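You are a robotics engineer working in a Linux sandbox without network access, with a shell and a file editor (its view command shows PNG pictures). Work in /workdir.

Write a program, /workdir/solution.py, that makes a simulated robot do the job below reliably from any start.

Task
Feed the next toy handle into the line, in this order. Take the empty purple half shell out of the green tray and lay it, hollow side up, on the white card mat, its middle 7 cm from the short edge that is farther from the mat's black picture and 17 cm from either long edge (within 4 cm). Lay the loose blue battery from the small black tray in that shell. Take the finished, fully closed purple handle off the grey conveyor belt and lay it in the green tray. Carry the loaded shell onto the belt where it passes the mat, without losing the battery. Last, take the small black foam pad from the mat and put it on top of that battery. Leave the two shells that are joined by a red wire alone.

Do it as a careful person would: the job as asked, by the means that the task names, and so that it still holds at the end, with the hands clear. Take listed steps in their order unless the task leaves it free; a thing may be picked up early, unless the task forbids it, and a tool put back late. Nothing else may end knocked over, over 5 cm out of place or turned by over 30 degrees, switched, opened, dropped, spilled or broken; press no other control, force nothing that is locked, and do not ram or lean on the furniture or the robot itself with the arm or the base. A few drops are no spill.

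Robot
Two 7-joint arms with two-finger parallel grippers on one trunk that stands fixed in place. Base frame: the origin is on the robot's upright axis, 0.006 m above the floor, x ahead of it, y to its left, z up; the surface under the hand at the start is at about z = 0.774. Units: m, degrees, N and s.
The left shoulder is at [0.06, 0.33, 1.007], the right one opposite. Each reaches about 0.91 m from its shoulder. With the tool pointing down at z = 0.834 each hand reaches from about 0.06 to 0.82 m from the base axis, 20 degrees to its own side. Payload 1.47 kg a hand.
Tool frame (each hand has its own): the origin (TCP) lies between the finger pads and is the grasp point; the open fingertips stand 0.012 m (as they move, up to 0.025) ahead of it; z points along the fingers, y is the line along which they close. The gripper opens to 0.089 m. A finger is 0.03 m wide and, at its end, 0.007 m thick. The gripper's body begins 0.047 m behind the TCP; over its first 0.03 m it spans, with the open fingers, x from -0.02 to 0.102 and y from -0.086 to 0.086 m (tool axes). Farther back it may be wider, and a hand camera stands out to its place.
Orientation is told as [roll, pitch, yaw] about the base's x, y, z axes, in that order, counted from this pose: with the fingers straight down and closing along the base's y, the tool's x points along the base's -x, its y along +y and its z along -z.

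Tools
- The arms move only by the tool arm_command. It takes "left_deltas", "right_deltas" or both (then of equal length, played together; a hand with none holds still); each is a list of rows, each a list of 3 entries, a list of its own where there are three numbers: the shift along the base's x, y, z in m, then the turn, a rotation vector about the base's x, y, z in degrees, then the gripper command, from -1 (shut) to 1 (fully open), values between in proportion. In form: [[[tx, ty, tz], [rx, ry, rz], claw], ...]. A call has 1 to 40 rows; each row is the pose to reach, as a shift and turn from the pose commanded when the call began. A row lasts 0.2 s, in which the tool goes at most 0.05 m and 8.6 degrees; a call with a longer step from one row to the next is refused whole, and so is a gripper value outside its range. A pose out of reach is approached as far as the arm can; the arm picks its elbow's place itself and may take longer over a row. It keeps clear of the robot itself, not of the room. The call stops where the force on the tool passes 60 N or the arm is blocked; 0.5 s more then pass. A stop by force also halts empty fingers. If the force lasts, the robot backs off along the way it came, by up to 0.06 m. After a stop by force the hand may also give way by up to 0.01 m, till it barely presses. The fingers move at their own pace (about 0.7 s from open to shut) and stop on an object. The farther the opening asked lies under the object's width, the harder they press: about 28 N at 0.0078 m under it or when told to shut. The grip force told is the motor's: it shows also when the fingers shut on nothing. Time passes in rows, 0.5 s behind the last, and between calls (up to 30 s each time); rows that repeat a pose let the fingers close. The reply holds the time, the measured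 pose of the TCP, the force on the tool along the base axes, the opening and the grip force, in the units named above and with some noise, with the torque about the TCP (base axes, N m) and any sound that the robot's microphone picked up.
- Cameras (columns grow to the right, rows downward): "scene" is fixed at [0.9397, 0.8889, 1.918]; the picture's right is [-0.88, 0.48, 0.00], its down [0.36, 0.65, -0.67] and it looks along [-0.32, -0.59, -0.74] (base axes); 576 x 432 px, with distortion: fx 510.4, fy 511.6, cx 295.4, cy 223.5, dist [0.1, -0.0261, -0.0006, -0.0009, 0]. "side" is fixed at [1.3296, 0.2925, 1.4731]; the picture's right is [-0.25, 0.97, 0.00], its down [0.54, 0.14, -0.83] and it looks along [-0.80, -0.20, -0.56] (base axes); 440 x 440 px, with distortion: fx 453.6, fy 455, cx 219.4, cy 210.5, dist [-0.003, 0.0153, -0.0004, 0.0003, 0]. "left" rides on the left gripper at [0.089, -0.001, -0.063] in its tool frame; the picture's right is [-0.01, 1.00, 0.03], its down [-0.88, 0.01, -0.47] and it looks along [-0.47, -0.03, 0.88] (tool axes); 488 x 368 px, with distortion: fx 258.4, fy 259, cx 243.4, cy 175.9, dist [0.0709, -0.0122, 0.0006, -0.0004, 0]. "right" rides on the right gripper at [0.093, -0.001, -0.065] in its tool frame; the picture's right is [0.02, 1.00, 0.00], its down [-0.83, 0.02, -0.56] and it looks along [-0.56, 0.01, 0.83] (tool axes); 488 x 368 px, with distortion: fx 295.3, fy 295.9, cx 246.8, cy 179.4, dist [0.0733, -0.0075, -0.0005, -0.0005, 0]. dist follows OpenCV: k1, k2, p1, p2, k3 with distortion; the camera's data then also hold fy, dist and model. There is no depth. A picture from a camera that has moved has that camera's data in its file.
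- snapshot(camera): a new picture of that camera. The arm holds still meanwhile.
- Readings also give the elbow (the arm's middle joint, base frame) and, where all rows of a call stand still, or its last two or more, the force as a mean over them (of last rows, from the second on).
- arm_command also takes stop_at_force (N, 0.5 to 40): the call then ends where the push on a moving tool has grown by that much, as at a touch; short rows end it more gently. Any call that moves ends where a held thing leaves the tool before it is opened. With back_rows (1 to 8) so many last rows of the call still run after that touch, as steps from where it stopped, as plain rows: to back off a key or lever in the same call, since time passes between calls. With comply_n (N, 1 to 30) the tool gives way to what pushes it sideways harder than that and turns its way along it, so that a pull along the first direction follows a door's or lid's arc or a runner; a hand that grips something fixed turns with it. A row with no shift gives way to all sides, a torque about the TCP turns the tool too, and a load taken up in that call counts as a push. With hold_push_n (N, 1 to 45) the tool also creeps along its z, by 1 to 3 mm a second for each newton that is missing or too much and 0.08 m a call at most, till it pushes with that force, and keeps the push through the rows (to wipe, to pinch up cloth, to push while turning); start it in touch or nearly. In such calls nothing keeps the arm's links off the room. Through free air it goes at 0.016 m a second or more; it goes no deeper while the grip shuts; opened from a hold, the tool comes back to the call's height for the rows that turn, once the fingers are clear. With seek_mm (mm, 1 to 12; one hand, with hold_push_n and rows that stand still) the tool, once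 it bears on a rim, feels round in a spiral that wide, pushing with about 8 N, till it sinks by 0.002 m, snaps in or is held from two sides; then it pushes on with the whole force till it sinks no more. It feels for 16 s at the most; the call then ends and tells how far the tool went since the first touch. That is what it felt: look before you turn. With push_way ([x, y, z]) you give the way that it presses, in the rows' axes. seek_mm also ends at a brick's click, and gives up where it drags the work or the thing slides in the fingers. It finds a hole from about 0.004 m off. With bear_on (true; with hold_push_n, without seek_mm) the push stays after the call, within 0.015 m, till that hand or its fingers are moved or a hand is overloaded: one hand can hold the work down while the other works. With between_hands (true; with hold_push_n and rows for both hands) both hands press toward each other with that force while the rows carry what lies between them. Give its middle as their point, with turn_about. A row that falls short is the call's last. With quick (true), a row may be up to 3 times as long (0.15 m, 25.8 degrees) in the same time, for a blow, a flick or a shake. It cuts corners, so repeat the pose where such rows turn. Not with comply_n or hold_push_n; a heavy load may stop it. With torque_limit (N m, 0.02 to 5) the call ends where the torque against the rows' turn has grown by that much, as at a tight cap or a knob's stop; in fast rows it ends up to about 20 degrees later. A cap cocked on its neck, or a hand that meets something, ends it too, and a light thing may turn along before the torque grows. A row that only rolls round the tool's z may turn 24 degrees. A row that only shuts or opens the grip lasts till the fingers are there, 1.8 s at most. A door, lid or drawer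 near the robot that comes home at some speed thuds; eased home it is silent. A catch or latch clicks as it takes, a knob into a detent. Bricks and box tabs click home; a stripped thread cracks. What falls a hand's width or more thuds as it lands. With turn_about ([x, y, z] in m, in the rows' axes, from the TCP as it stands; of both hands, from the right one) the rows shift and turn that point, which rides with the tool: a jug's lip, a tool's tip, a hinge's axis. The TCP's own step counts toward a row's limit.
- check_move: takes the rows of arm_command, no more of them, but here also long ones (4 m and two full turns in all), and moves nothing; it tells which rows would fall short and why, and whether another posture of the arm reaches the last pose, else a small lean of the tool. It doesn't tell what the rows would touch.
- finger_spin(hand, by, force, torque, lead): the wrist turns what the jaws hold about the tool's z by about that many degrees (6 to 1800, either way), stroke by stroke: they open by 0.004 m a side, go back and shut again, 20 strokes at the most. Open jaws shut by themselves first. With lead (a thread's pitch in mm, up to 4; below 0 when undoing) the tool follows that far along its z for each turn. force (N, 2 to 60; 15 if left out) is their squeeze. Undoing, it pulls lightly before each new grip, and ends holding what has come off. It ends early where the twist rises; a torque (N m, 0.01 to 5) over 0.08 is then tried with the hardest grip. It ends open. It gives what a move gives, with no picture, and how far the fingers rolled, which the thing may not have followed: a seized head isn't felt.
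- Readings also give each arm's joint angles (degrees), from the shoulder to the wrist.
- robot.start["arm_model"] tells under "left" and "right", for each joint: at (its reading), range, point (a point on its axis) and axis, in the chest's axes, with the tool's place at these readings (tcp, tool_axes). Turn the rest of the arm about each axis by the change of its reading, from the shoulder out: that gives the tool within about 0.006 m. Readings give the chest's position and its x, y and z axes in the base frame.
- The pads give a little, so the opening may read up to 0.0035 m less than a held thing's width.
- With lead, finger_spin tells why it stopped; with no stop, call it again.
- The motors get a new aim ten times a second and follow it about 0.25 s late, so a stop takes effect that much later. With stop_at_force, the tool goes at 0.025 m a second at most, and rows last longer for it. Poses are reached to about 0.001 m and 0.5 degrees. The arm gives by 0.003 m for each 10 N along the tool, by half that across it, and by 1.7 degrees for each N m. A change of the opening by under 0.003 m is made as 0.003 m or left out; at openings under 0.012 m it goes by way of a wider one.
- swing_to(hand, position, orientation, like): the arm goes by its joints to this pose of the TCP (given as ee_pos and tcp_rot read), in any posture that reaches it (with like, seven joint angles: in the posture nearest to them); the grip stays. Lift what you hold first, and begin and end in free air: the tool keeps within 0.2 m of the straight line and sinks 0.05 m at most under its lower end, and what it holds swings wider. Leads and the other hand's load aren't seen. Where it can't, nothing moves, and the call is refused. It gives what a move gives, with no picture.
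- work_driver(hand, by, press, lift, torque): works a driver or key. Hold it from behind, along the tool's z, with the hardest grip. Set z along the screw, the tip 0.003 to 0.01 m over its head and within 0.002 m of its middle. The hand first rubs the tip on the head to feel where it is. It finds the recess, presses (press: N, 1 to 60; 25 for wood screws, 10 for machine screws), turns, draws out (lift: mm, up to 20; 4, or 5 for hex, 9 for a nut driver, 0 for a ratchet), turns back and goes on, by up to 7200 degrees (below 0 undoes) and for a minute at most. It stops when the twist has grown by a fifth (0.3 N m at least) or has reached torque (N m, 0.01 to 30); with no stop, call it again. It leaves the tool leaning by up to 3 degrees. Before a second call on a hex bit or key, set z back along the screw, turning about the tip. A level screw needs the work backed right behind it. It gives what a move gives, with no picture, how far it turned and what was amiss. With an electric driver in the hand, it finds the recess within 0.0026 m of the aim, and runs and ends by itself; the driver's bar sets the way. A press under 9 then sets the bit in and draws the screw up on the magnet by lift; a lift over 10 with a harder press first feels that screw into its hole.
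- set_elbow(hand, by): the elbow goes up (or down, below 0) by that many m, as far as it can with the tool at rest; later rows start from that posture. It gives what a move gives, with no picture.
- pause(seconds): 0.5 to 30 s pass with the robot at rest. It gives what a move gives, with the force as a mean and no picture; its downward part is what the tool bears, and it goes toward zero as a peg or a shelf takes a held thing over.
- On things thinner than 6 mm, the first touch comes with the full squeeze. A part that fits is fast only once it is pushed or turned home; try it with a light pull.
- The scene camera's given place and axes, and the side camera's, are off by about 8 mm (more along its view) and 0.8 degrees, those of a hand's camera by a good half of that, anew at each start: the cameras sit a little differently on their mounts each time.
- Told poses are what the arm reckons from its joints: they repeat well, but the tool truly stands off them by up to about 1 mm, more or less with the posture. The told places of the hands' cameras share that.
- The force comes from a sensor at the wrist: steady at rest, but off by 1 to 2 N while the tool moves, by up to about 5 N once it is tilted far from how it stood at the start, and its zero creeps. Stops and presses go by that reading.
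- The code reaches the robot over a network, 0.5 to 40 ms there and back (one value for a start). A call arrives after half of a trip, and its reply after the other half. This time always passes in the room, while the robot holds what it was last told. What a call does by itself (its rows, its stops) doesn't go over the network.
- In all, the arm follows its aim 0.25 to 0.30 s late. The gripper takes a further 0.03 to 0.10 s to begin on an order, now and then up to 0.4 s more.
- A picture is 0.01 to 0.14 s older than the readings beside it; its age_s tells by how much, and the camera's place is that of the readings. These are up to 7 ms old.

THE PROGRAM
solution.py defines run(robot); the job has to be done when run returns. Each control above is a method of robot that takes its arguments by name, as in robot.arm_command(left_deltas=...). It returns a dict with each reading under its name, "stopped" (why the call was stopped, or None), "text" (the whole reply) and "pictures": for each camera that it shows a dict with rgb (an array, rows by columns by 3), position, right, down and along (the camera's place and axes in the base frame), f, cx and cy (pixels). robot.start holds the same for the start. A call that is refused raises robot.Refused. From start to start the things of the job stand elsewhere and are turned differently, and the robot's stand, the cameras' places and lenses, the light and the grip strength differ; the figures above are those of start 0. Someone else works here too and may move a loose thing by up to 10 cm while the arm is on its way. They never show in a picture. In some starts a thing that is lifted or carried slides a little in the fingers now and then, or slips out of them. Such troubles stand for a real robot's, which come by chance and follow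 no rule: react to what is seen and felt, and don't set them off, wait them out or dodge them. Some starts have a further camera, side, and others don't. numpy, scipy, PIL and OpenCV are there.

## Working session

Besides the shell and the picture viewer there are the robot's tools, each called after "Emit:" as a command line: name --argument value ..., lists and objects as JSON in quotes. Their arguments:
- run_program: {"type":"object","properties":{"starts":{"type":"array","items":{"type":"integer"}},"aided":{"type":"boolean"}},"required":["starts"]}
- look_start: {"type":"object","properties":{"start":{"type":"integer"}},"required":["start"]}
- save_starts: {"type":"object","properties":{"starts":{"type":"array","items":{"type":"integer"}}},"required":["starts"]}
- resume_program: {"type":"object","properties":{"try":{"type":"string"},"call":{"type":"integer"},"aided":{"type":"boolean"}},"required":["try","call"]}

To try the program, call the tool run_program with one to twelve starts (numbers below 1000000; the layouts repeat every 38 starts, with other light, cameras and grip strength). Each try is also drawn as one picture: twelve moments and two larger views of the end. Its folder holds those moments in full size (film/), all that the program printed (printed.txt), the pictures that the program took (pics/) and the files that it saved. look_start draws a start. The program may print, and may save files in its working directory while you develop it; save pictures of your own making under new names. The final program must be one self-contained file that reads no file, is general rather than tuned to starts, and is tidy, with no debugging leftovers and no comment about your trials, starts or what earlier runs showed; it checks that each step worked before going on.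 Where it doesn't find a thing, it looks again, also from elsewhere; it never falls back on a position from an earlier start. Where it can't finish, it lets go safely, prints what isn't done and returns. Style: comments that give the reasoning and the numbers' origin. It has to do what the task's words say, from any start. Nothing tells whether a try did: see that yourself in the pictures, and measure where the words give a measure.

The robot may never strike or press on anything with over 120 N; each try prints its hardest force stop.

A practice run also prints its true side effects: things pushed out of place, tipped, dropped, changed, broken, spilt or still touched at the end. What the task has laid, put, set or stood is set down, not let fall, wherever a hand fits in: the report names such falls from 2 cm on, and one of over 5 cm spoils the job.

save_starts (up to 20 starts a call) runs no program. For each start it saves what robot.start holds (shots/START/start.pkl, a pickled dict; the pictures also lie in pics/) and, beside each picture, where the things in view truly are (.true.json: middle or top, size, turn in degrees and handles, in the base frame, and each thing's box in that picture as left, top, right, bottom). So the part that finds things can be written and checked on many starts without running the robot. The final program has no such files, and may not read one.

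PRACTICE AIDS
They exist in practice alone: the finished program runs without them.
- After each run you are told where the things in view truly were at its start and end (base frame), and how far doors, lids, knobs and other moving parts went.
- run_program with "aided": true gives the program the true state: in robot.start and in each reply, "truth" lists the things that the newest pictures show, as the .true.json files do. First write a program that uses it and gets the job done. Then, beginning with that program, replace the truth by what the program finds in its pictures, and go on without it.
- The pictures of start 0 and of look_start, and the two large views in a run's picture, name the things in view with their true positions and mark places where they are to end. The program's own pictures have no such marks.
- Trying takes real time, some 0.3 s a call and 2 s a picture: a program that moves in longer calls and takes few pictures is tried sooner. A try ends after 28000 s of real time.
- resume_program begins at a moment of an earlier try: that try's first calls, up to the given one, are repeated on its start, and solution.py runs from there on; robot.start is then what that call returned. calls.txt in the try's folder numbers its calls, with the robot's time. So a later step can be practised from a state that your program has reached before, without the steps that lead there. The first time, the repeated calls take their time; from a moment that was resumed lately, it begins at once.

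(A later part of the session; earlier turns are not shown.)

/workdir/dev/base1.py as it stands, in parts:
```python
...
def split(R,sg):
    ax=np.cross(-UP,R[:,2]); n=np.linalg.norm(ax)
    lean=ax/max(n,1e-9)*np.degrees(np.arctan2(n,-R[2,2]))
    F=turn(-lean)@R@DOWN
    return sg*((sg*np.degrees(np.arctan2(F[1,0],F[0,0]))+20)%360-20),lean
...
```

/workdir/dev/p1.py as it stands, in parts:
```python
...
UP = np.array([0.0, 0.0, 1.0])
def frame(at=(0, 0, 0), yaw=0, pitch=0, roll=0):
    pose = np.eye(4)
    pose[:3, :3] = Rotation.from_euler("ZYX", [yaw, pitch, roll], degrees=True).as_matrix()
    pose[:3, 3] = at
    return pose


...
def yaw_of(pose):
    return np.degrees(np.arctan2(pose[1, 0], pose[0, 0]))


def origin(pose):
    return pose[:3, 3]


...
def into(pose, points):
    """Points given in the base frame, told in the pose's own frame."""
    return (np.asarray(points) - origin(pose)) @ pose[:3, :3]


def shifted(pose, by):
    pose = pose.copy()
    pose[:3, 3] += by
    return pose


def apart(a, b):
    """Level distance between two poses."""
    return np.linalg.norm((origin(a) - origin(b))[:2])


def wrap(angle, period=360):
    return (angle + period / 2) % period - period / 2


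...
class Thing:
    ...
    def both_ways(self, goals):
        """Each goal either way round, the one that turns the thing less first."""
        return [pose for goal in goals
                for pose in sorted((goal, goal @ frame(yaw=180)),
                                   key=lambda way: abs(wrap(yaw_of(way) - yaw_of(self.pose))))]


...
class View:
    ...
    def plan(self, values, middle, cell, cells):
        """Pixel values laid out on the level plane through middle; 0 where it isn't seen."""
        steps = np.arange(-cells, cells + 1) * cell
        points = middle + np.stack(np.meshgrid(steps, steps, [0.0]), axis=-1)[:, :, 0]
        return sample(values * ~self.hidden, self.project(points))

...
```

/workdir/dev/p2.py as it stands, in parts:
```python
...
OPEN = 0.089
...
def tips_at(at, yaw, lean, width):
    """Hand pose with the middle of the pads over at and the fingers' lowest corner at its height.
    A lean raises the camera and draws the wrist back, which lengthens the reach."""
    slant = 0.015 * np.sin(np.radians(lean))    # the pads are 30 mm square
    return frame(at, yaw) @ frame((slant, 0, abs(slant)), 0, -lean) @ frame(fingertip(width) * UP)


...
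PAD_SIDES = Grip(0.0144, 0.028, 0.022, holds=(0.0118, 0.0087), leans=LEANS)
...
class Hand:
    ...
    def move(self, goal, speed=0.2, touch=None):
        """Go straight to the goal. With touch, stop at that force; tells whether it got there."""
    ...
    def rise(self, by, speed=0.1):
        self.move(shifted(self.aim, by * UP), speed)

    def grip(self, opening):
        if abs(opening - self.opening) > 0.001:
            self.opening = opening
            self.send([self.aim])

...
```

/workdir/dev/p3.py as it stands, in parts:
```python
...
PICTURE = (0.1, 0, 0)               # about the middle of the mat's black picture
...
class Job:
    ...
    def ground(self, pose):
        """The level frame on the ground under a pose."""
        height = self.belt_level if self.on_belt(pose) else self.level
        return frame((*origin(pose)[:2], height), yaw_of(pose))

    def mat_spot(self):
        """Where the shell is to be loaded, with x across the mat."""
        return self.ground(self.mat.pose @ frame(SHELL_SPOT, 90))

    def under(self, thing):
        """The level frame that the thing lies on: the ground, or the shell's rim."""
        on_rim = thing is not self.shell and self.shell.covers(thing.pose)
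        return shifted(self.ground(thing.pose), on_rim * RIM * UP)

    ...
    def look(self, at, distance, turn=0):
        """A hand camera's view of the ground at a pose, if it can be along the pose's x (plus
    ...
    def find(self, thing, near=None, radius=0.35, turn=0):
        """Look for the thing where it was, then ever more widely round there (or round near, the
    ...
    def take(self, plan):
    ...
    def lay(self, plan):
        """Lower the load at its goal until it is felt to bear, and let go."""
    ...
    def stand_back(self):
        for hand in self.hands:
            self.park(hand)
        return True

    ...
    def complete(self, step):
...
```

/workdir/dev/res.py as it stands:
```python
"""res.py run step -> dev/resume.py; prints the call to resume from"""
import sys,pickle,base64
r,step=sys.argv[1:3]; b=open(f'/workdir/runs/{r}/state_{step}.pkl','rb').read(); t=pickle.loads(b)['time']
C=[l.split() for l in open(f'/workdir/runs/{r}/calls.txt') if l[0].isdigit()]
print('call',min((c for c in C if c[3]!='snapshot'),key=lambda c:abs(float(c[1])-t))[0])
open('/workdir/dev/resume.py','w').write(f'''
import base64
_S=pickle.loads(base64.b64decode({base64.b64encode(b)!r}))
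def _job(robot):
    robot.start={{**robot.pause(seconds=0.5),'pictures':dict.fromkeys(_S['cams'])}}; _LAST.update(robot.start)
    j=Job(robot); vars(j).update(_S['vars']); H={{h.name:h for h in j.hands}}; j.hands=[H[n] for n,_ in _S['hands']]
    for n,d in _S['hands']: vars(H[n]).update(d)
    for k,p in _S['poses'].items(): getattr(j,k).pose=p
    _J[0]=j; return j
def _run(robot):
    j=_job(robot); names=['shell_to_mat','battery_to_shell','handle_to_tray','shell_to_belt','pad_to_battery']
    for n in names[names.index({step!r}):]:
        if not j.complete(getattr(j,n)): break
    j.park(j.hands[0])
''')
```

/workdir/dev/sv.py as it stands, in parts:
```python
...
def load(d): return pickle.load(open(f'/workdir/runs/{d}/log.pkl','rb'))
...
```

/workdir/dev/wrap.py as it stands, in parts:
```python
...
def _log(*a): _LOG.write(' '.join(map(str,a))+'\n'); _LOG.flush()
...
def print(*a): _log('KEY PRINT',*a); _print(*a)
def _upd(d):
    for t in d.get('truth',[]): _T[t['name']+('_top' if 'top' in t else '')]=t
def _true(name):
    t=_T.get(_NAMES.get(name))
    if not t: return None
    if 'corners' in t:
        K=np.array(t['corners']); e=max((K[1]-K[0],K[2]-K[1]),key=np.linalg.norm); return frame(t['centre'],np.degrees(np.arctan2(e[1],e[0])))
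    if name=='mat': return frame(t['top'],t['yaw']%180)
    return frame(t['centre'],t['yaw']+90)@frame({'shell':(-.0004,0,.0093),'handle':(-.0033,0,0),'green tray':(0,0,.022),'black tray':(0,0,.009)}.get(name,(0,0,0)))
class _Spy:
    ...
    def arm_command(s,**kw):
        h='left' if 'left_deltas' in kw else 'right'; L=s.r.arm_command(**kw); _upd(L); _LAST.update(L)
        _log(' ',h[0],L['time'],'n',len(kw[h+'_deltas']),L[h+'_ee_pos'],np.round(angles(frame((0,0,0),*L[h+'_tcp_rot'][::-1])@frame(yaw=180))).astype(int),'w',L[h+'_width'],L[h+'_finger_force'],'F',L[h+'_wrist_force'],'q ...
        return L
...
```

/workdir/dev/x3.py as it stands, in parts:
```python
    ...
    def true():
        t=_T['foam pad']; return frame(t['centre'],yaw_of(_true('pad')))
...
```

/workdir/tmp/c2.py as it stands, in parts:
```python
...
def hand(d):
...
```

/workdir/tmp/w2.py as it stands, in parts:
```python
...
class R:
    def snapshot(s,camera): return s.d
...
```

View /workdir/tmp/a.png

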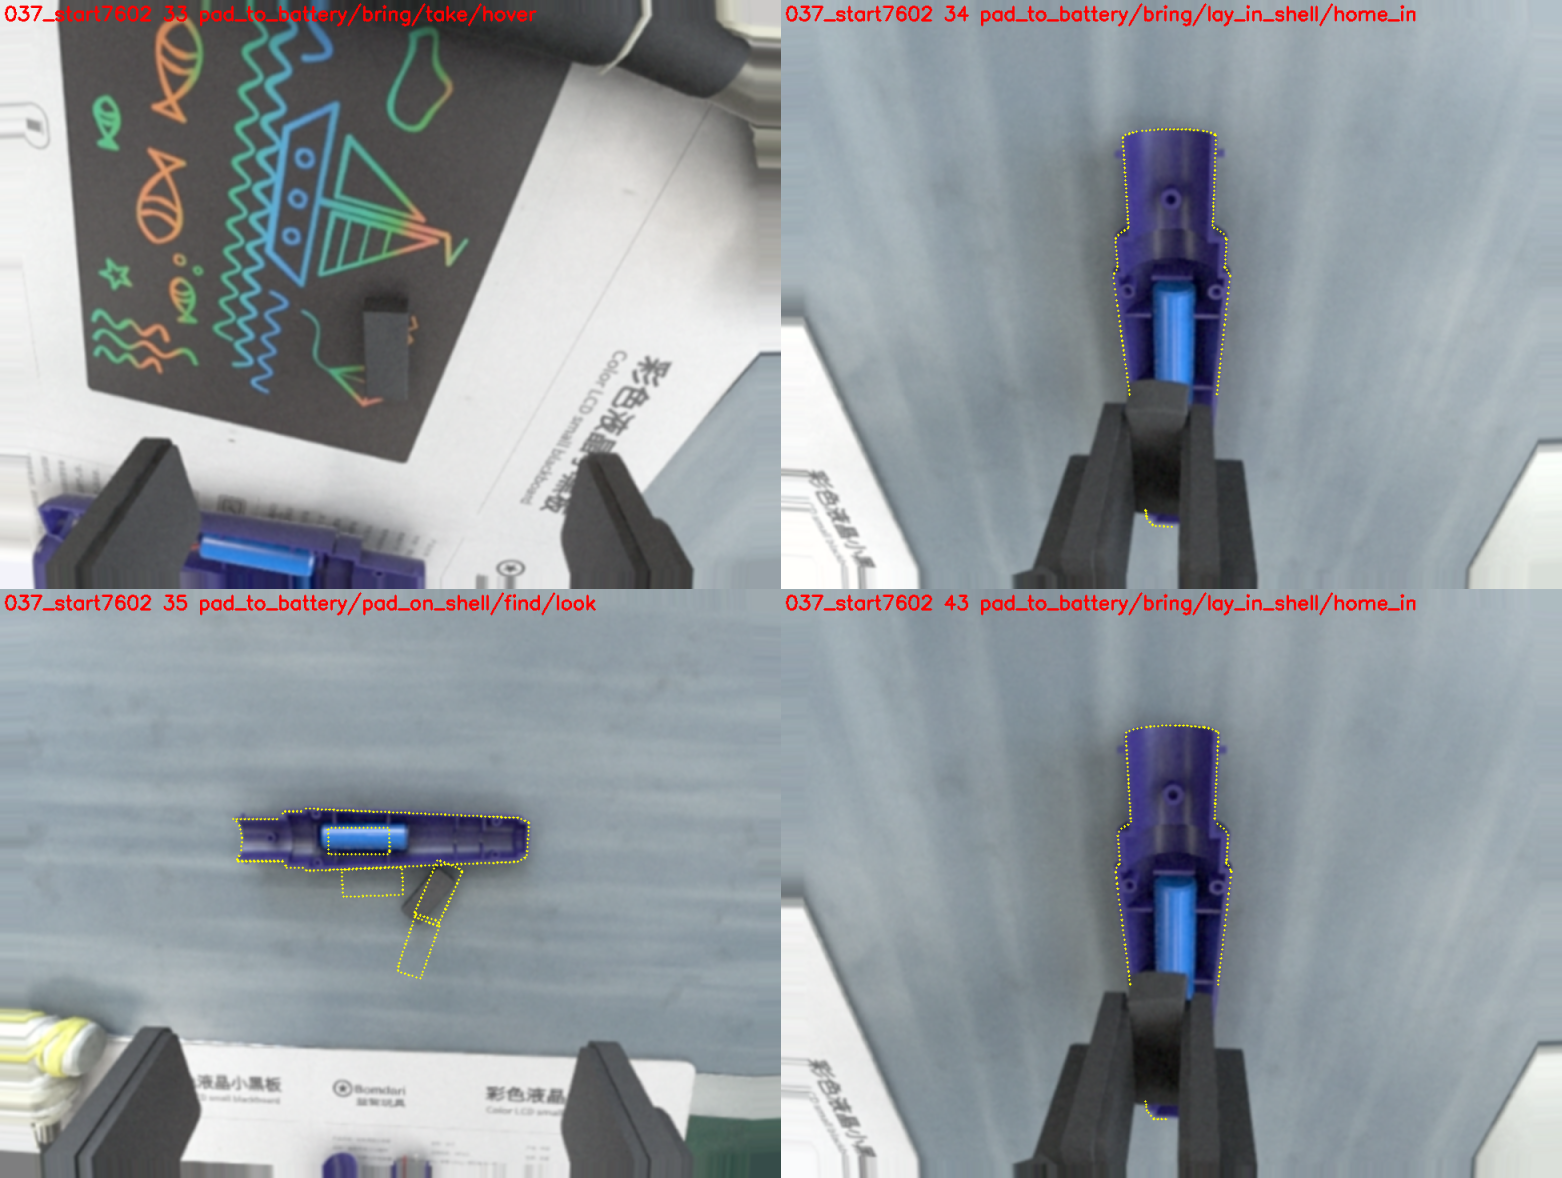

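```bash
cd /workdir && awk '$2>255 && $2<272' runs/037_start7602/calls.txt | cut -c1-140; cat dev/x4.py | head -60
```

```text
167 255.3 s arm_command
168 256.3 s arm_command
169 258.8 s arm_command
170 260.4 s arm_command
171 261.7 s arm_command
172 264.7 s arm_command
173 264.7 s snapshot
174 265.9 s arm_command
175 267.8 s arm_command
176 269.0 s arm_command
177 270.5 s arm_command
178 271.7 s arm_command
def _run(robot):
    j=Job(robot); _J[0]=j; j.complete(j.survey); j.complete(j.shell_to_mat); M=j.mat.pose
    def put(t,grip,goal):
        p=j.plan(t,grip,j.under(t),t.both_ways([j.ground(goal)])); j.take(p); j.lay(p); _log('KEY PUT',t.name)
    W=into(M,j.wired)
    # shell up against the wired pair
    w=j.wired; j.wired=np.zeros((0,3))
    for _ in range(2): j.draw_shell(M@frame((W[np.abs(W[:,1])<.05,0].min()-.018,0,0))); j.wired=w; j.find(j.shell)
    _log('KEY shell at',into(M,origin(j.shell.pose)),W.min(0)); j.complete(j.shell_to_mat)
    # battery beside the shell
    b=j.bring; j.bring=lambda t,g,*a: put(t,g,j.shell.pose@frame((0,.05,0)))
    while j.battery.pose is None or j.dish.covers(j.battery.pose): j.battery_to_shell()
    j.bring=b; j.find(j.battery); S=j.shell.pose; j.shell.pose=None
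    put(j.battery,Grip(.05,.06,.056,shifts=(.012*np.sign(into(j.battery.pose,origin(S))[1])*-1,),turn=90),frame(out_of(S,(0,.0275,0)),yaw_of(j.battery.pose))); j.shell.pose=S
    for n in('battery_to_shell','handle_to_tray','shell_to_belt'): j.complete(getattr(j,n))
    j.find(j.pad,M@frame(PICTURE),.25); j.wired=np.zeros((0,3))
    put(j.pad,PAD_ENDS,M@frame((W[np.abs(W[:,1])<.03,0].max()+.017,0,0),97)); j.wired=w; j.pad.pose=None
    j.complete(j.pad_to_battery)
    put(j.pad,PAD_SIDES,M@frame((.1,.11,0),90)); j.find(j.pad); put(j.pad,PAD_ENDS,M@frame((.17,0,0),90)); j.pad.pose=None
    j.complete(j.pad_to_battery); j.stand_back()
```

```bash
cd /workdir && cat > solution.py <<'E'
def run(robot):
    def g(w,dz=0,n=1):
        rows=[[[0,0,dz*(k+1)/n],[0,0,0],2*w/0.089-1] for k in range(n)]
        r=robot.arm_command(left_deltas=rows+rows[-1:]); print(r['time'],r['left_ee_pos'],r['left_width'],r['left_finger_force'],r['stopped']); robot.snapshot(camera='left')
    robot.snapshot(camera='left')
    g(0.022); g(0.022,0.03,4)
E
```

```text
(no output)
```

Emit:
resume_program --try "037_start7602" --call 175

```text
start 7602: the program ran to its end; ended at 271 s after 5 calls; force stops 0; side effects: pad is still touched; picture: runs/038_start7602/film.png
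truly, at the start (base frame, m): spare back shell middle [0.422, -0.211, 0.795], turned -87.0 degrees; card mat top [0.382, 0.271, 0.787], turned -86.0 degrees; spare battery middle [0.409, -0.038, 0.794], turned -117.0 degrees; finished handle number eleven middle [0.723, 0.138, 0.801], turned -46.0 degrees; shell tray top [0.411, -0.271, 0.787], turned -87.0 degrees; conveyor belt top [0.709, 0.237, 0.784], turned -88.0 degrees; foam pad middle [0.422, 0.365, 0.792]; toy handle number one power button middle [0.412, 0.199, 0.81], slid to -0.0 (shut 0.0, open 0.001); toy handle number one mode button middle [0.397, 0.197, 0.809], slid to -0.0 (shut 0.0, open 0.001); toy handle number one plus button middle [0.384, 0.195, 0.808], slid to -0.0 (shut 0.0, open 0.001); toy handle number one minus button middle [0.37, 0.194, 0.808], slid to -0.0 (shut 0.0, open 0.001); front shell middle [0.39, 0.196, 0.798], turned -83.0 degrees; battery middle [0.403, 0.243, 0.798], turned -79.0 degrees; battery lead middle [0.365, 0.216, 0.797]; toy handle number one middle [0.391, 0.24, 0.794], turned -79.0 degrees; wire tool rest middle [0.449, -0.123, 0.812], turned -83.0 degrees
truly, at the end (base frame, m): spare back shell middle [0.707, 0.243, 0.792], turned 4.0 degrees; card mat top [0.382, 0.271, 0.787], turned -86.0 degrees; spare battery middle [0.706, 0.253, 0.793], turned 4.0 degrees; finished handle number eleven middle [0.415, -0.272, 0.804], turned -87.0 degrees; shell tray top [0.411, -0.271, 0.787], turned -87.0 degrees; conveyor belt top [0.709, 0.237, 0.784], turned -88.0 degrees; foam pad middle [0.706, 0.259, 0.84]; main switch middle [0.443, -0.623, 0.858], turned to 45.0 degrees (shut -45.0, open 45.0); direction switch middle [0.441, -0.573, 0.858], turned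 to -30.0 degrees (shut -30.0, open 30.0); speed dial middle [0.439, -0.524, 0.858], turned to 0.0 degrees (shut -90.0, open 90.0); padded hammer middle [0.423, 0.466, 0.804], turned 2.0 degrees; toy handle number one power button middle [0.412, 0.199, 0.81], slid to -0.0 (shut 0.0, open 0.001); battery middle [0.403, 0.243, 0.798], turned -79.0 degrees; stop button middle [0.437, -0.469, 0.853], slid to -0.0 (shut 0.0, open 0.004); toy handle number one middle [0.391, 0.24, 0.794], turned -79.0 degrees; reset button middle [0.489, -0.502, 0.853], slid to -0.0 (shut 0.0, open 0.004)
truly, parts that move: toy handle number one power button slides from 0 (shut) to 1 (open) mm: -0 at the start, -0 to -0 on the way, -0 at the end; toy handle number one mode button slides from 0 (shut) to 1 (open) mm: -0 at the start, -0 to -0 on the way, -0 at the end; toy handle number one plus button slides from 0 (shut) to 1 (open) mm: -0 at the start, -0 to -0 on the way, -0 at the end; toy handle number one minus button slides from 0 (shut) to 1 (open) mm: -0 at the start, -0 to -0 on the way, -0 at the end; start button slides from 0 (shut) to 4 (open) mm: -0 at the start, -0 to -0 on the way, -0 at the end; stop button slides from 0 (shut) to 4 (open) mm: -0 at the start, -0 to -0 on the way, -0 at the end; reset button slides from 0 (shut) to 4 (open) mm: -0 at the start, -0 to -0 on the way, -0 at the end; speed dial turns from -90 (shut) to 90 (open) degrees: 0 at the start, 0 to 0 on the way, 0 at the end
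269.0 [0.7042, 0.2573, 0.8297] 0.0218 0.2 None
270.6 [0.7036, 0.2571, 0.8598] 0.0218 0.2 None
```

```bash
cd /workdir && ls runs/038_start7602/pics | tail; python3 - <<'E'
import cv2,glob,numpy as np
fs=sorted(glob.glob('runs/038_start7602/pics/*left.png'))[-3:]
ims=[cv2.resize(((cv2.imread(f)[190:368,160:330]/255.)**.5*255).astype(np.uint8),None,fx=3,fy=3,interpolation=cv2.INTER_CUBIC) for f in fs]
cv2.imwrite('tmp/a.png',np.hstack(ims))
E
```

```text
209_left.json
209_left.png
211_left.json
211_left.png
213_left.json
213_left.png
```

View /workdir/tmp/a.png

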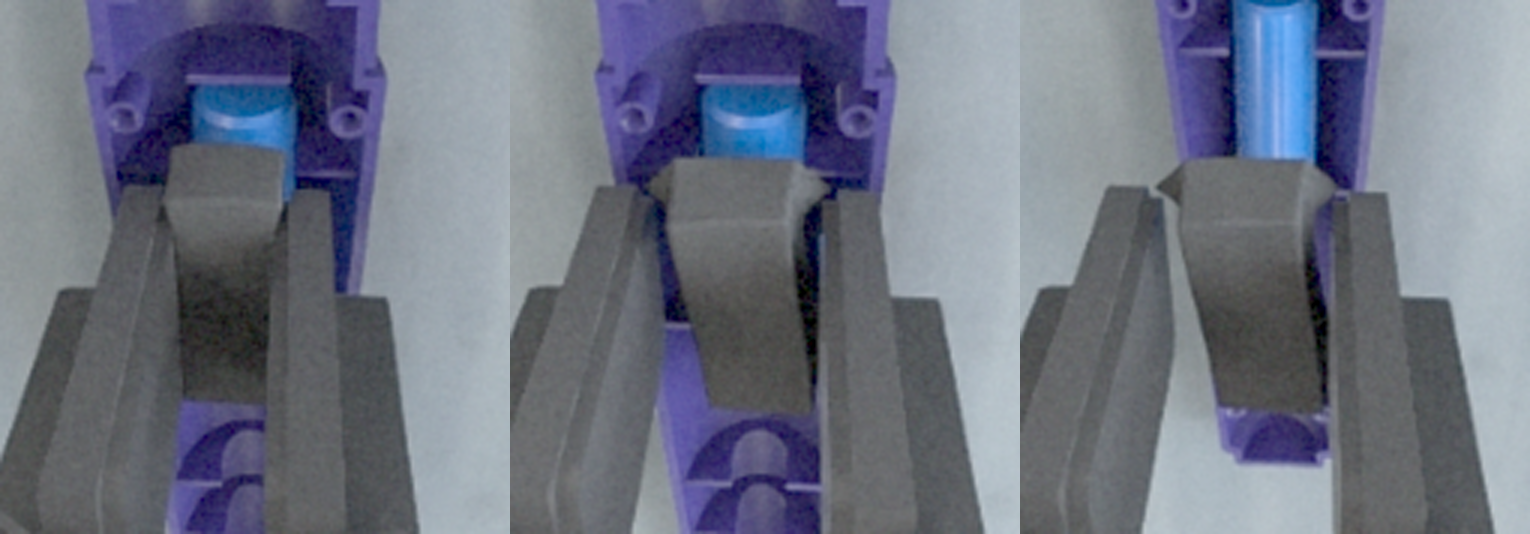

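```bash
cd /workdir && cat > solution.py <<'E'
def run(robot):
    def g(w,dz=0,n=1):
        rows=[[[0,0,dz*(k+1)/n],[0,0,0],2*w/0.089-1] for k in range(n)]
        r=robot.arm_command(left_deltas=rows+rows[-1:]); print(r['time'],r['left_ee_pos'],r['left_width'],r['left_finger_force'],r['stopped']); robot.snapshot(camera='left')
    for w in (0.022,0.026,0.030,0.034,0.04,0.046,0.055): g(w)
    g(0.055,0.015,4)
E
cat > tmp/st.py <<'E'
import cv2,glob,numpy as np,sys
d=sorted(glob.glob('/workdir/runs/*'))[-1] if len(sys.argv)<4 else '/workdir/runs/'+sys.argv[3]
n,c=int(sys.argv[1]),int(sys.argv[2])
fs=sorted(glob.glob(d+'/pics/*left.png'),key=lambda f:int(f.split('/')[-1].split('_')[0]))[-n:]
ims=[cv2.resize(((cv2.imread(f)[190:368,140:350]/255.)**.5*255).astype(np.uint8),None,fx=1.7,fy=1.7,interpolation=cv2.INTER_CUBIC) for f in fs]
while len(ims)%c: ims.append(ims[0]*0)
cv2.imwrite('/workdir/tmp/a.png',np.vstack([np.hstack(ims[k:k+c]) for k in range(0,len(ims),c)]))
E
```

```text
(no output)
```

Emit:
resume_program --try "037_start7602" --call 175

```text
start 7602: the program ran to its end; ended at 277 s after 16 calls; force stops 0; side effects: none; picture: runs/039_start7602/film.png
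truly, at the start (base frame, m): spare back shell middle [0.422, -0.211, 0.795], turned -87.0 degrees; card mat top [0.382, 0.271, 0.787], turned -86.0 degrees; spare battery middle [0.409, -0.038, 0.794], turned -117.0 degrees; finished handle number eleven middle [0.723, 0.138, 0.801], turned -46.0 degrees; shell tray top [0.411, -0.271, 0.787], turned -87.0 degrees; conveyor belt top [0.709, 0.237, 0.784], turned -88.0 degrees; foam pad middle [0.422, 0.365, 0.792]; toy handle number one power button middle [0.412, 0.199, 0.81], slid to -0.0 (shut 0.0, open 0.001); toy handle number one mode button middle [0.397, 0.197, 0.809], slid to -0.0 (shut 0.0, open 0.001); toy handle number one plus button middle [0.384, 0.195, 0.808], slid to -0.0 (shut 0.0, open 0.001); toy handle number one minus button middle [0.37, 0.194, 0.808], slid to -0.0 (shut 0.0, open 0.001); front shell middle [0.39, 0.196, 0.798], turned -83.0 degrees; battery middle [0.403, 0.243, 0.798], turned -79.0 degrees; battery lead middle [0.365, 0.216, 0.797]; toy handle number one middle [0.391, 0.24, 0.794], turned -79.0 degrees; wire tool rest middle [0.449, -0.123, 0.812], turned -83.0 degrees
truly, at the end (base frame, m): spare back shell middle [0.707, 0.243, 0.792], turned 4.0 degrees; card mat top [0.382, 0.271, 0.787], turned -86.0 degrees; spare battery middle [0.706, 0.253, 0.794], turned 4.0 degrees; finished handle number eleven middle [0.415, -0.272, 0.804], turned -87.0 degrees; shell tray top [0.411, -0.271, 0.787], turned -87.0 degrees; conveyor belt top [0.709, 0.237, 0.784], turned -88.0 degrees; foam pad middle [0.716, 0.258, 0.806]; main switch middle [0.443, -0.623, 0.858], turned to 45.0 degrees (shut -45.0, open 45.0); direction switch middle [0.441, -0.573, 0.858], turned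 to -30.0 degrees (shut -30.0, open 30.0); speed dial middle [0.439, -0.524, 0.858], turned to 0.0 degrees (shut -90.0, open 90.0); padded hammer middle [0.423, 0.466, 0.804], turned 2.0 degrees; toy handle number one power button middle [0.412, 0.199, 0.81], slid to -0.0 (shut 0.0, open 0.001); battery middle [0.403, 0.243, 0.798], turned -79.0 degrees; stop button middle [0.437, -0.469, 0.853], slid to -0.0 (shut 0.0, open 0.004); toy handle number one middle [0.391, 0.24, 0.794], turned -79.0 degrees; reset button middle [0.489, -0.502, 0.853], slid to -0.0 (shut 0.0, open 0.004)
truly, parts that move: toy handle number one power button slides from 0 (shut) to 1 (open) mm: -0 at the start, -0 to -0 on the way, -0 at the end; toy handle number one mode button slides from 0 (shut) to 1 (open) mm: -0 at the start, -0 to -0 on the way, -0 at the end; toy handle number one plus button slides from 0 (shut) to 1 (open) mm: -0 at the start, -0 to -0 on the way, -0 at the end; toy handle number one minus button slides from 0 (shut) to 1 (open) mm: -0 at the start, -0 to -0 on the way, -0 at the end; main switch turns from -45 (shut) to 45 (open) degrees: 45 at the start, 45 to 45 on the way, 45 at the end; direction switch turns from -30 (shut) to 30 (open) degrees: -30 at the start, -30 to -30 on the way, -30 at the end; speed dial turns from -90 (shut) to 90 (open) degrees: 0 at the start, 0 to 0 on the way, 0 at the end; stop button slides from 0 (shut) to 4 (open) mm: -0 at the start, -0 to -0 on the way, -0 at the end
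269.0 [0.7041, 0.2573, 0.8297] 0.0218 0.0 None
269.9 [0.7041, 0.2573, 0.8297] 0.0257 0.2 None
271.1 [0.7042, 0.2573, 0.8297] 0.0293 0.1 None
272.3 [0.7042, 0.2573, 0.8297] 0.0335 0.1 None
273.5 [0.7042, 0.2573, 0.8297] 0.0398 0.0 None
274.6 [0.7041, 0.2573, 0.8297] 0.0456 0.1 None
275.8 [0.7041, 0.2573, 0.8297] 0.055 0.1 None
277.4 [0.7039, 0.2572, 0.8452] 0.055 0.1 None
```

```bash
cd /workdir && python3 tmp/st.py 8 4
```

```text
(no output)
```

View /workdir/tmp/a.png

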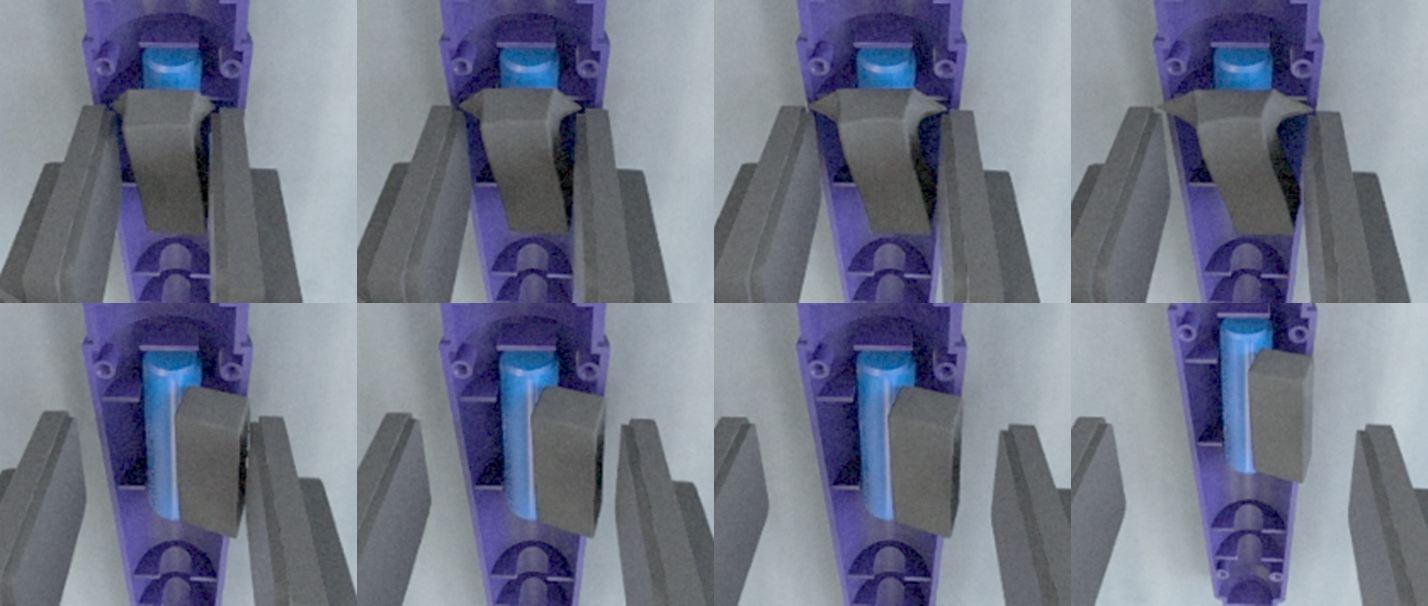

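```bash
cd /workdir && python3 - <<'E'
import json,glob
f=sorted(glob.glob('shots/*/pics/*left.true.json'))
for g in f[:40]:
    J=json.load(open(g)); J=J if isinstance(J,list) else J.get('things',J)
    t=[t for t in J if t['name']=='foam pad']
    if t: print(t); break
import cv2,numpy as np
fs=sorted(glob.glob('runs/039_start7602/pics/*left.png'))
ims=[cv2.resize(np.clip((cv2.imread(f)[228:335,185:305].astype(float)-15)*3.2,0,255).astype(np.uint8),None,fx=6,fy=6,interpolation=cv2.INTER_CUBIC) for f in (sorted(glob.glob('runs/038_start7602/pics/*left.png'))[-3],fs[-5])]
cv2.imwrite('tmp/a.png',np.hstack(ims))
E
cat dev/x3.py | head -40; nproc
```

```text
[{'name': 'foam pad', 'centre': [0.485, 0.333, 0.781], 'corners': [[0.495, 0.317, 0.784], [0.488, 0.351, 0.784], [0.474, 0.348, 0.779], [0.482, 0.314, 0.779]], 'top_z': 0.786, 'box': [362, 170, 389, 185]}]
def _run(robot):
    j=_job(robot); M=j.mat.pose; B=j.belt_frame()
    def true():
        t=_T['foam pad']; return frame(t['centre'],yaw_of(_true('pad')))
    def ht(): return round((_T['foam pad']['top_z']-_T['foam pad']['centre'][2])*2e3,1)
    j.look(M@frame((.1,0,0)),.3); j.still_there=lambda t,v:True; hand=j.hands[0]; hand.holds=lambda:True
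    home=j.ground(frame((.68,.1,0)))
    for hold,lean in [(h,s) for h,s in [(.0103,30),(.0103,20),(.0103,12),(.0103,0),(.0095,30),(.0072,30),(.0072,12),(.0072,0)] for _ in range(3)]:
        j.pad.pose=true(); j.grips[j.pad].hold=.010 if ht()<12.5 else .007
        if apart(j.pad.pose,home)>.05:
            hand,held,goal=j.bring(j.pad,[home]); j.go(hand,shifted(goal@held,.001*UP)); j.let_go(hand); hand.grip(OPEN); hand.see()
        g=j.ground(true()); g=min((g,g@frame(yaw=180)),key=lambda p:abs(yaw_of(p)))@tips_at((0,0,.0027),0,lean,.014)
        hand.move(shifted(g,.02*UP)); hand.grip(.028); hand.move(g,.05); P=true(); h0=ht(); hand.grip(hold); a=(hand.width,hand.squeeze); hand.rise(.02); fs=[robot.pause(seconds=.5)[hand.name+'_finger_force'] for _ in range(8)]; hand.rise(-.0175,.03); hand.see(); b=(hand.width,hand.squeeze); Q=true(); h1=ht()
        hand.grip(.024)
        hand.rise(.03); hand.grip(OPEN); hand.see()
        _log('KEY',hold,lean,a,fs,b,'in hand',np.round(into(P,origin(Q))*1e3),h0,h1,'after',np.round(into(P,origin(true()))*1e3),ht())
        if origin(true())[2]>j.level+.02: break
def _judge(s): pass
2
```

View /workdir/tmp/a.png

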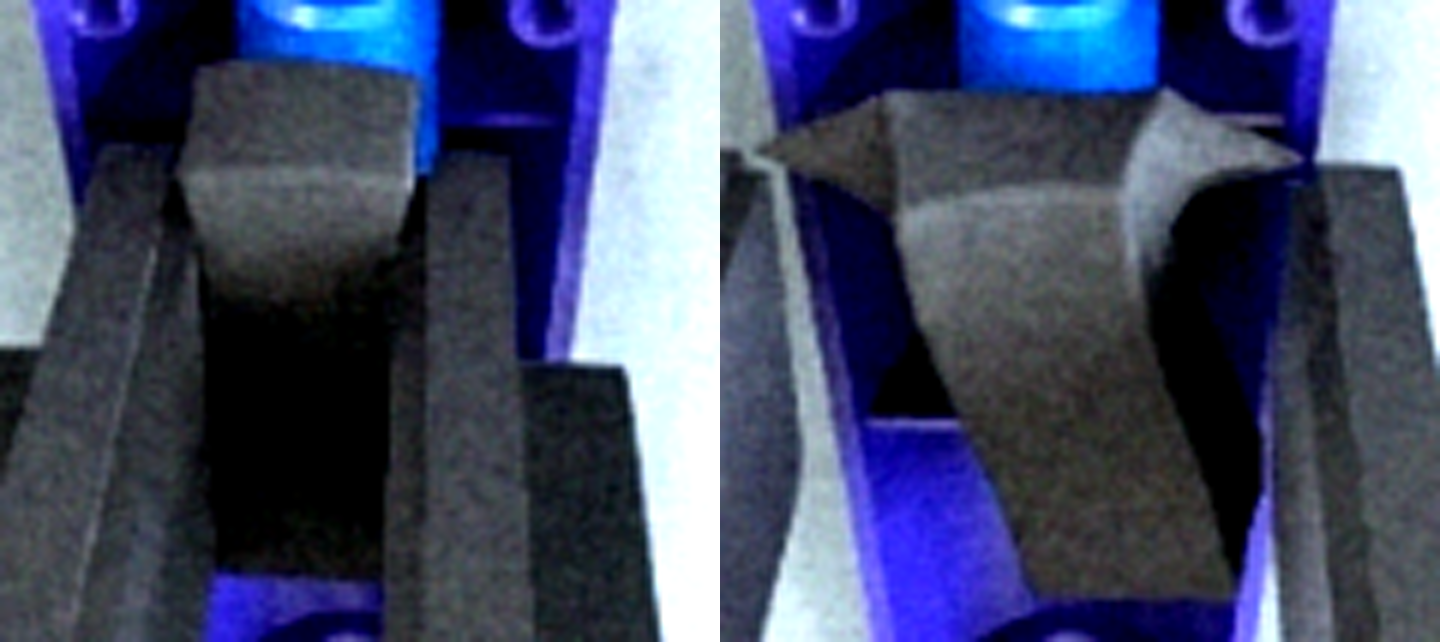

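```bash
cd /workdir && cat > dev/x5.py <<'E'
import json
def _pick(rng):
    return dict(shift=rng.uniform(-.009,.009),height=rng.choice([.0012,.0027,.0027,.004,.006]),lean=rng.choice([0,0,0,12,-10]),hold=rng.choice([.0118,.0105]))
_N=220
def _run(robot):
    j=Job(robot); _J[0]=j; j.complete(j.survey); M=j.mat.pose
    j.find(j.pad,M@frame(PICTURE),.25); home=j.mat_spot()
    p=j.plan(j.pad,PAD_SIDES,j.under(j.pad),j.pad.both_ways([home])); j.take(p); j.lay(p); hand=p.hand; home=p.goal@frame(yaw=yaw_of(p.held))
    rng=np.random.default_rng(int(j.level*1e7)); out=open('cyc.txt','w')
    def true():
        d=robot.r.snapshot(camera=hand.name); t=[t for t in d['truth'] if t['name']=='foam pad']
        if not t: return None,0
        _upd(d); t=t[0]; y=yaw_of(_true('pad')); return frame(t['centre'],yaw_of(home)+wrap(y-yaw_of(home),180)),t['top_z']-j.level
    P,top=true(); t0=time.time()
    for k in range(_N):
        if P is None or apart(P,home)>.06: j.look(home,.25); P,top=true()
        if P is None or apart(P,home)>.06: _log('KEY lost'); break
        c={a:float(b) for a,b in _pick(rng).items()}; edge=top>.0125
        if edge:   # topple it
            g=j.ground(P)@tips_at((0,-.017*np.sign(into(P,origin(home))[1]+1e-6),.0105),0,0,0); hand.move(shifted(g,.02*UP)); hand.grip(0); hand.move(g,.05); hand.move(j.ground(P)@tips_at((0,0,.0105),0,0,0),.1); hand.rise(.02); hand.grip(.05); P,top=true(); continue
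        T=tips_at((c['shift'],0,c['height']),0,c['lean'],.0144); g=j.ground(P)@T
        hand.opening=.028; hand.move(shifted(g,.015*UP)); hand.move(g,.05); hand.grip(c['hold']); c['w'],c['f']=hand.width,hand.squeeze
        hand.rise(.012); hand.move(shifted(home@T,.012*UP)); hand.move(shifted(home@T,.0015*UP),.05); c['f2']=hand.squeeze
        hand.grip(.022); hand.rise(.014,.04); P,top=true(); c['hook']=bool(P is not None and top>.016)
        if c['hook']:
            c['at']=np.round(into(home,origin(P))*1e3,1).tolist()
            hand.rise(-.014,.04); hand.grip(.055); hand.rise(.014,.04); P,top=true(); c['hook2']=bool(P is not None and top>.016)
            if c['hook2']: hand.rise(-.014,.04); hand.grip(OPEN); hand.rise(.014,.04); P,top=true(); c['hook3']=bool(top>.016)
        if P is not None: c['end']=np.round(into(home,origin(P))*1e3,1).tolist()+[round(float(wrap(yaw_of(P)-yaw_of(home))))]
        c['top']=round(float(top)*1e3,1); c['t']=round(time.time()-t0); c['k']=k; out.write(json.dumps(c)+'\n'); out.flush()
    j.stand_back()
def _judge(s): pass
E
dev/mk wrap x5
```

```text
1282 dev/sol.py
```

Emit:
run_program --starts '[7602]' --aided true

```text
start 7602: the program ran to its end; ended at 1736 s after 1643 calls; force stops 0; side effects: none; picture: runs/040_start7602/film.png
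truly, at the start (base frame, m): spare back shell middle [0.422, -0.211, 0.795], turned -87.0 degrees; card mat top [0.382, 0.271, 0.787], turned -86.0 degrees; spare battery middle [0.409, -0.038, 0.794], turned -117.0 degrees; finished handle number eleven middle [0.723, 0.138, 0.801], turned -46.0 degrees; shell tray top [0.411, -0.271, 0.787], turned -87.0 degrees; conveyor belt top [0.709, 0.237, 0.784], turned -88.0 degrees; foam pad middle [0.422, 0.365, 0.792]; toy handle number one power button middle [0.412, 0.199, 0.81], slid to -0.0 (shut 0.0, open 0.001); toy handle number one mode button middle [0.397, 0.197, 0.809], slid to -0.0 (shut 0.0, open 0.001); toy handle number one plus button middle [0.384, 0.195, 0.808], slid to -0.0 (shut 0.0, open 0.001); toy handle number one minus button middle [0.37, 0.194, 0.808], slid to -0.0 (shut 0.0, open 0.001); front shell middle [0.39, 0.196, 0.798], turned -83.0 degrees; battery middle [0.403, 0.243, 0.798], turned -79.0 degrees; battery lead middle [0.365, 0.216, 0.797]; toy handle number one middle [0.391, 0.24, 0.794], turned -79.0 degrees; wire tool rest middle [0.449, -0.123, 0.812], turned -83.0 degrees
truly, at the end (base frame, m): spare back shell middle [0.422, -0.211, 0.795], turned -87.0 degrees; card mat top [0.382, 0.271, 0.787], turned -86.0 degrees; spare battery middle [0.409, -0.038, 0.794], turned -117.0 degrees; finished handle number eleven middle [0.723, 0.138, 0.801], turned -46.0 degrees; shell tray top [0.411, -0.271, 0.787], turned -87.0 degrees; conveyor belt top [0.709, 0.237, 0.784], turned -88.0 degrees; foam pad middle [0.421, 0.104, 0.794]; crumpled wad of tape middle [0.243, 0.537, 0.838], turned -16.0 degrees; main switch middle [0.443, -0.623, 0.858], turned to 45.0 degrees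 (shut -45.0, open 45.0); direction switch middle [0.441, -0.573, 0.858], turned to -30.0 degrees (shut -30.0, open 30.0); round parts dish middle [0.368, 0.785, 0.843], turned -88.0 degrees; foam tray middle [0.376, 0.663, 0.811], turned -85.0 degrees; speed dial middle [0.439, -0.524, 0.858], turned to 0.0 degrees (shut -90.0, open 90.0); stop button middle [0.437, -0.469, 0.853], slid to -0.0 (shut 0.0, open 0.004); reset button middle [0.489, -0.502, 0.853], slid to -0.0 (shut 0.0, open 0.004); start button middle [0.436, -0.429, 0.853], slid to -0.0 (shut 0.0, open 0.004)
truly, parts that move: toy handle number one power button slides from 0 (shut) to 1 (open) mm: -0 at the start, -0 to -0 on the way, -0 at the end; toy handle number one mode button slides from 0 (shut) to 1 (open) mm: -0 at the start, -0 to -0 on the way, -0 at the end; toy handle number one plus button slides from 0 (shut) to 1 (open) mm: -0 at the start, -0 to -0 on the way, -0 at the end; toy handle number one minus button slides from 0 (shut) to 1 (open) mm: -0 at the start, -0 to -0 on the way, -0 at the end; start button slides from 0 (shut) to 4 (open) mm: -0 at the start, -0 to -0 on the way, -0 at the end; stop button slides from 0 (shut) to 4 (open) mm: -0 at the start, -0 to -0 on the way, -0 at the end; reset button slides from 0 (shut) to 4 (open) mm: -0 at the start, -0 to -0 on the way, -0 at the end; speed dial turns from -90 (shut) to 90 (open) degrees: 0 at the start, 0 to 0 on the way, 0 at the end
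```

```bash
cd /workdir; cat > tmp/cy.py <<'E'
import json,sys,glob,numpy as np,collections
C=[json.loads(l) for a in sys.argv[1:] for f in glob.glob(f'/workdir/runs/{a}_*/cyc.txt') for l in open(f)]
print(len(C),'cycles; last k',C[-1]['k'],'t',C[-1]['t'])
def bad(c): return c['hook'] or 'end' not in c or np.hypot(*c['end'][:2])>3 or c['top']>12
G=collections.defaultdict(list)
for c in C: G[(c['hold'],c['lean'],c['height'])].append(c)
for k in sorted(G):
    print(k,len(G[k]),'f %.2f'%np.mean([c['f'] for c in G[k]]),' '.join(('%.1f'%(c['shift']*1e3))+('H' if c['hook'] else 'J' if bad(c) else '') for c in sorted(G[k],key=lambda c:c['shift'])) if len(G[k])<40 else sum(map(bad,G[k])))
for c in C:
    if bad(c): print(*[f'{k} {round(v,4) if isinstance(v,float) else v}' for k,v in c.items() if k not in('t','f2')])
E
python3 tmp/cy.py 040 | cut -c1-200 | head -70
```

```text
18 cycles; last k 17 t 844
(0.0105, -10.0, 0.0012) 1 f 1.80 -1.6
(0.0105, -10.0, 0.0027) 2 f 1.55 -3.4J 4.6J
(0.0105, 0.0, 0.0012) 2 f 1.90 7.2 7.6
(0.0105, 0.0, 0.0027) 3 f 1.70 -9.0 -5.4 -3.7
(0.0105, 0.0, 0.004) 1 f 1.00 -7.8
(0.0105, 0.0, 0.006) 1 f 1.20 -7.4
(0.0118, -10.0, 0.004) 1 f 0.50 -3.9J
(0.0118, 0.0, 0.0027) 2 f 1.45 -8.1 -1.1
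(0.0118, 0.0, 0.006) 1 f 0.90 6.3
(0.0118, 12.0, 0.0027) 1 f 0.60 -7.8
(0.0118, 12.0, 0.004) 3 f 0.77 -8.0 -1.8 2.2
shift -0.0039 height 0.004 lean -10.0 hold 0.0118 w 0.0125 f 0.5 hook False end [-2.1, 2.8, 5.5, 3] top 10.5 k 4
shift 0.0046 height 0.0027 lean -10.0 hold 0.0105 w 0.0113 f 1.3 hook False end [-3.2, 1.9, 5.5, 3] top 11.5 k 7
shift -0.0034 height 0.0027 lean -10.0 hold 0.0105 w 0.0074 f 1.8 hook False end [15.3, -6.3, 7.5, 29] top 14.5 k 17
```

```bash
cd /workdir && python3 dev/res.py 037_start7602 pad_to_battery && cat > dev/x6.py <<'E'
import json
def _run(robot):
    j=_job(robot); hand=j.hands[0]; hand.aim=hand.pose; hand.heading=110.; hand.opening=.0118; home=j.ground(hand.pose)
    rng=np.random.default_rng(1); out=open('cyc.txt','w')
    def true():
        d=robot.r.snapshot(camera=hand.name); t=[t for t in d['truth'] if t['name']=='foam pad']
        if not t: return None,0,0
        _upd(d); t=t[0]; y=yaw_of(_true('pad')); K=np.array(t['corners'])
        return frame(t['centre'],yaw_of(home)+wrap(y-yaw_of(home),180)),t['top_z']-j.level,np.ptp(into(hand.pose,K)[:,1])
    P,top,wd=true(); _log('KEY in hand',into(hand.pose,origin(P)),yaw_of(P)-yaw_of(hand.pose),top,wd,origin(hand.pose)[2]-j.level); t0=time.time()
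    c=dict(shift=-into(hand.pose,origin(P))[0],height=.0027,lean=0,hold=.0118,w=hand.width,f=hand.squeeze)
    for k in range(60):
        hand.grip(.026); P,top,wd=true(); c['hook']=bool(wd>.021); c['wd']=float(wd)
        if c['hook']: hand.grip(.055); P,top,wd=true()
        if P is not None: c['end']=np.round(into(j.ground(hand.pose),origin(P))*1e3+(c['shift']*1e3,0,0),1).tolist()
        c['top']=round(float(top)*1e3,1); c['t']=round(time.time()-t0); c['k']=k; out.write(json.dumps(c)+'\n'); out.flush()
        if P is None or top>.0125 or apart(P,home)>.04 or time.time()-t0>900: break
        c=dict(shift=rng.uniform(-.006,.006),height=.0027,lean=0,hold=.0118)
        hand.opening=.026; hand.move(j.ground(P)@tips_at((c['shift'],0,c['height']),0,c['lean'],.0144)); hand.grip(c['hold']); c['w'],c['f']=hand.width,hand.squeeze
def _judge(s): pass
E
dev/mk wrap resume x6
```

```text
call 156
1282 dev/sol.py
```

Emit:
resume_program --try "037_start7602" --call 170 --aided true

```text
start 7602: the program ran to its end; ended at 263 s after 6 calls; force stops 0; side effects: pad is still touched; picture: runs/041_start7602/film.png
truly, at the start (base frame, m): spare back shell middle [0.422, -0.211, 0.795], turned -87.0 degrees; card mat top [0.382, 0.271, 0.787], turned -86.0 degrees; spare battery middle [0.409, -0.038, 0.794], turned -117.0 degrees; finished handle number eleven middle [0.723, 0.138, 0.801], turned -46.0 degrees; shell tray top [0.411, -0.271, 0.787], turned -87.0 degrees; conveyor belt top [0.709, 0.237, 0.784], turned -88.0 degrees; foam pad middle [0.422, 0.365, 0.792]; toy handle number one power button middle [0.412, 0.199, 0.81], slid to -0.0 (shut 0.0, open 0.001); toy handle number one mode button middle [0.397, 0.197, 0.809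], slid to -0.0 (shut 0.0, open 0.001); toy handle number one plus button middle [0.384, 0.195, 0.808], slid to -0.0 (shut 0.0, open 0.001); toy handle number one minus button middle [0.37, 0.194, 0.808], slid to -0.0 (shut 0.0, open 0.001); front shell middle [0.39, 0.196, 0.798], turned -83.0 degrees; battery middle [0.403, 0.243, 0.798], turned -79.0 degrees; battery lead middle [0.365, 0.216, 0.797]; toy handle number one middle [0.391, 0.24, 0.794], turned -79.0 degrees; wire tool rest middle [0.449, -0.123, 0.812], turned -83.0 degrees
truly, at the end (base frame, m): spare back shell middle [0.707, 0.243, 0.792], turned 4.0 degrees; card mat top [0.382, 0.271, 0.787], turned -86.0 degrees; spare battery middle [0.706, 0.253, 0.793], turned 4.0 degrees; finished handle number eleven middle [0.415, -0.272, 0.804], turned -87.0 degrees; shell tray top [0.411, -0.271, 0.787], turned -87.0 degrees; conveyor belt top [0.709, 0.237, 0.784], turned -88.0 degrees; foam pad middle [0.427, 0.367, 0.794]; battery middle [0.403, 0.243, 0.798], turned -79.0 degrees; padded hammer middle [0.423, 0.466, 0.804], turned 2.0 degrees; toy handle number one middle [0.391, 0.24, 0.794], turned -79.0 degrees; toy handle number one power button middle [0.412, 0.199, 0.81], slid to -0.0 (shut 0.0, open 0.001); front shell middle [0.39, 0.196, 0.798], turned -83.0 degrees; crumpled wad of tape middle [0.243, 0.537, 0.838], turned -16.0 degrees; main switch middle [0.443, -0.623, 0.858], turned to 45.0 degrees (shut -45.0, open 45.0); direction switch middle [0.441, -0.573, 0.858], turned to -30.0 degrees (shut -30.0, open 30.0); speed dial middle [0.439, -0.524, 0.858], turned to 0.0 degrees (shut -90.0, open 90.0)
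truly, parts that move: toy handle number one power button slides from 0 (shut) to 1 (open) mm: -0 at the start, -0 to -0 on the way, -0 at the end; toy handle number one mode button slides from 0 (shut) to 1 (open) mm: -0 at the start, -0 to -0 on the way, -0 at the end; toy handle number one plus button slides from 0 (shut) to 1 (open) mm: -0 at the start, -0 to -0 on the way, -0 at the end; toy handle number one minus button slides from 0 (shut) to 1 (open) mm: -0 at the start, -0 to -0 on the way, -0 at the end; start button slides from 0 (shut) to 4 (open) mm: -0 at the start, -0 to -0 on the way, -0 at the end; stop button slides from 0 (shut) to 4 (open) mm: -0 at the start, -0 to -0 on the way, -0 at the end; reset button slides from 0 (shut) to 4 (open) mm: -0 at the start, -0 to -0 on the way, -0 at the end; speed dial turns from -90 (shut) to 90 (open) degrees: 0 at the start, 0 to 0 on the way, 0 at the end
```

```bash
cd /workdir; grep KEY runs/041*/log.txt | cut -c1-200 | head; python3 tmp/cy.py 041 | cut -c1-400 | head -30
```

```text
KEY in hand [ 0.0007 -0.0003 -0.0214] 0.6560452195834614 0.01140863986500218 0.013976575769295087 0.02780863986500215
1 cycles; last k 0 t 9
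(0.0118, 0, 0.0027) 1 f 0.30 -0.7J
shift -0.0007 height 0.0027 lean 0 hold 0.0118 w 0.0125 f 0.3 hook False wd 0.0161 end [0.4, -4.8, 7.4] top 14.4 k 0
```

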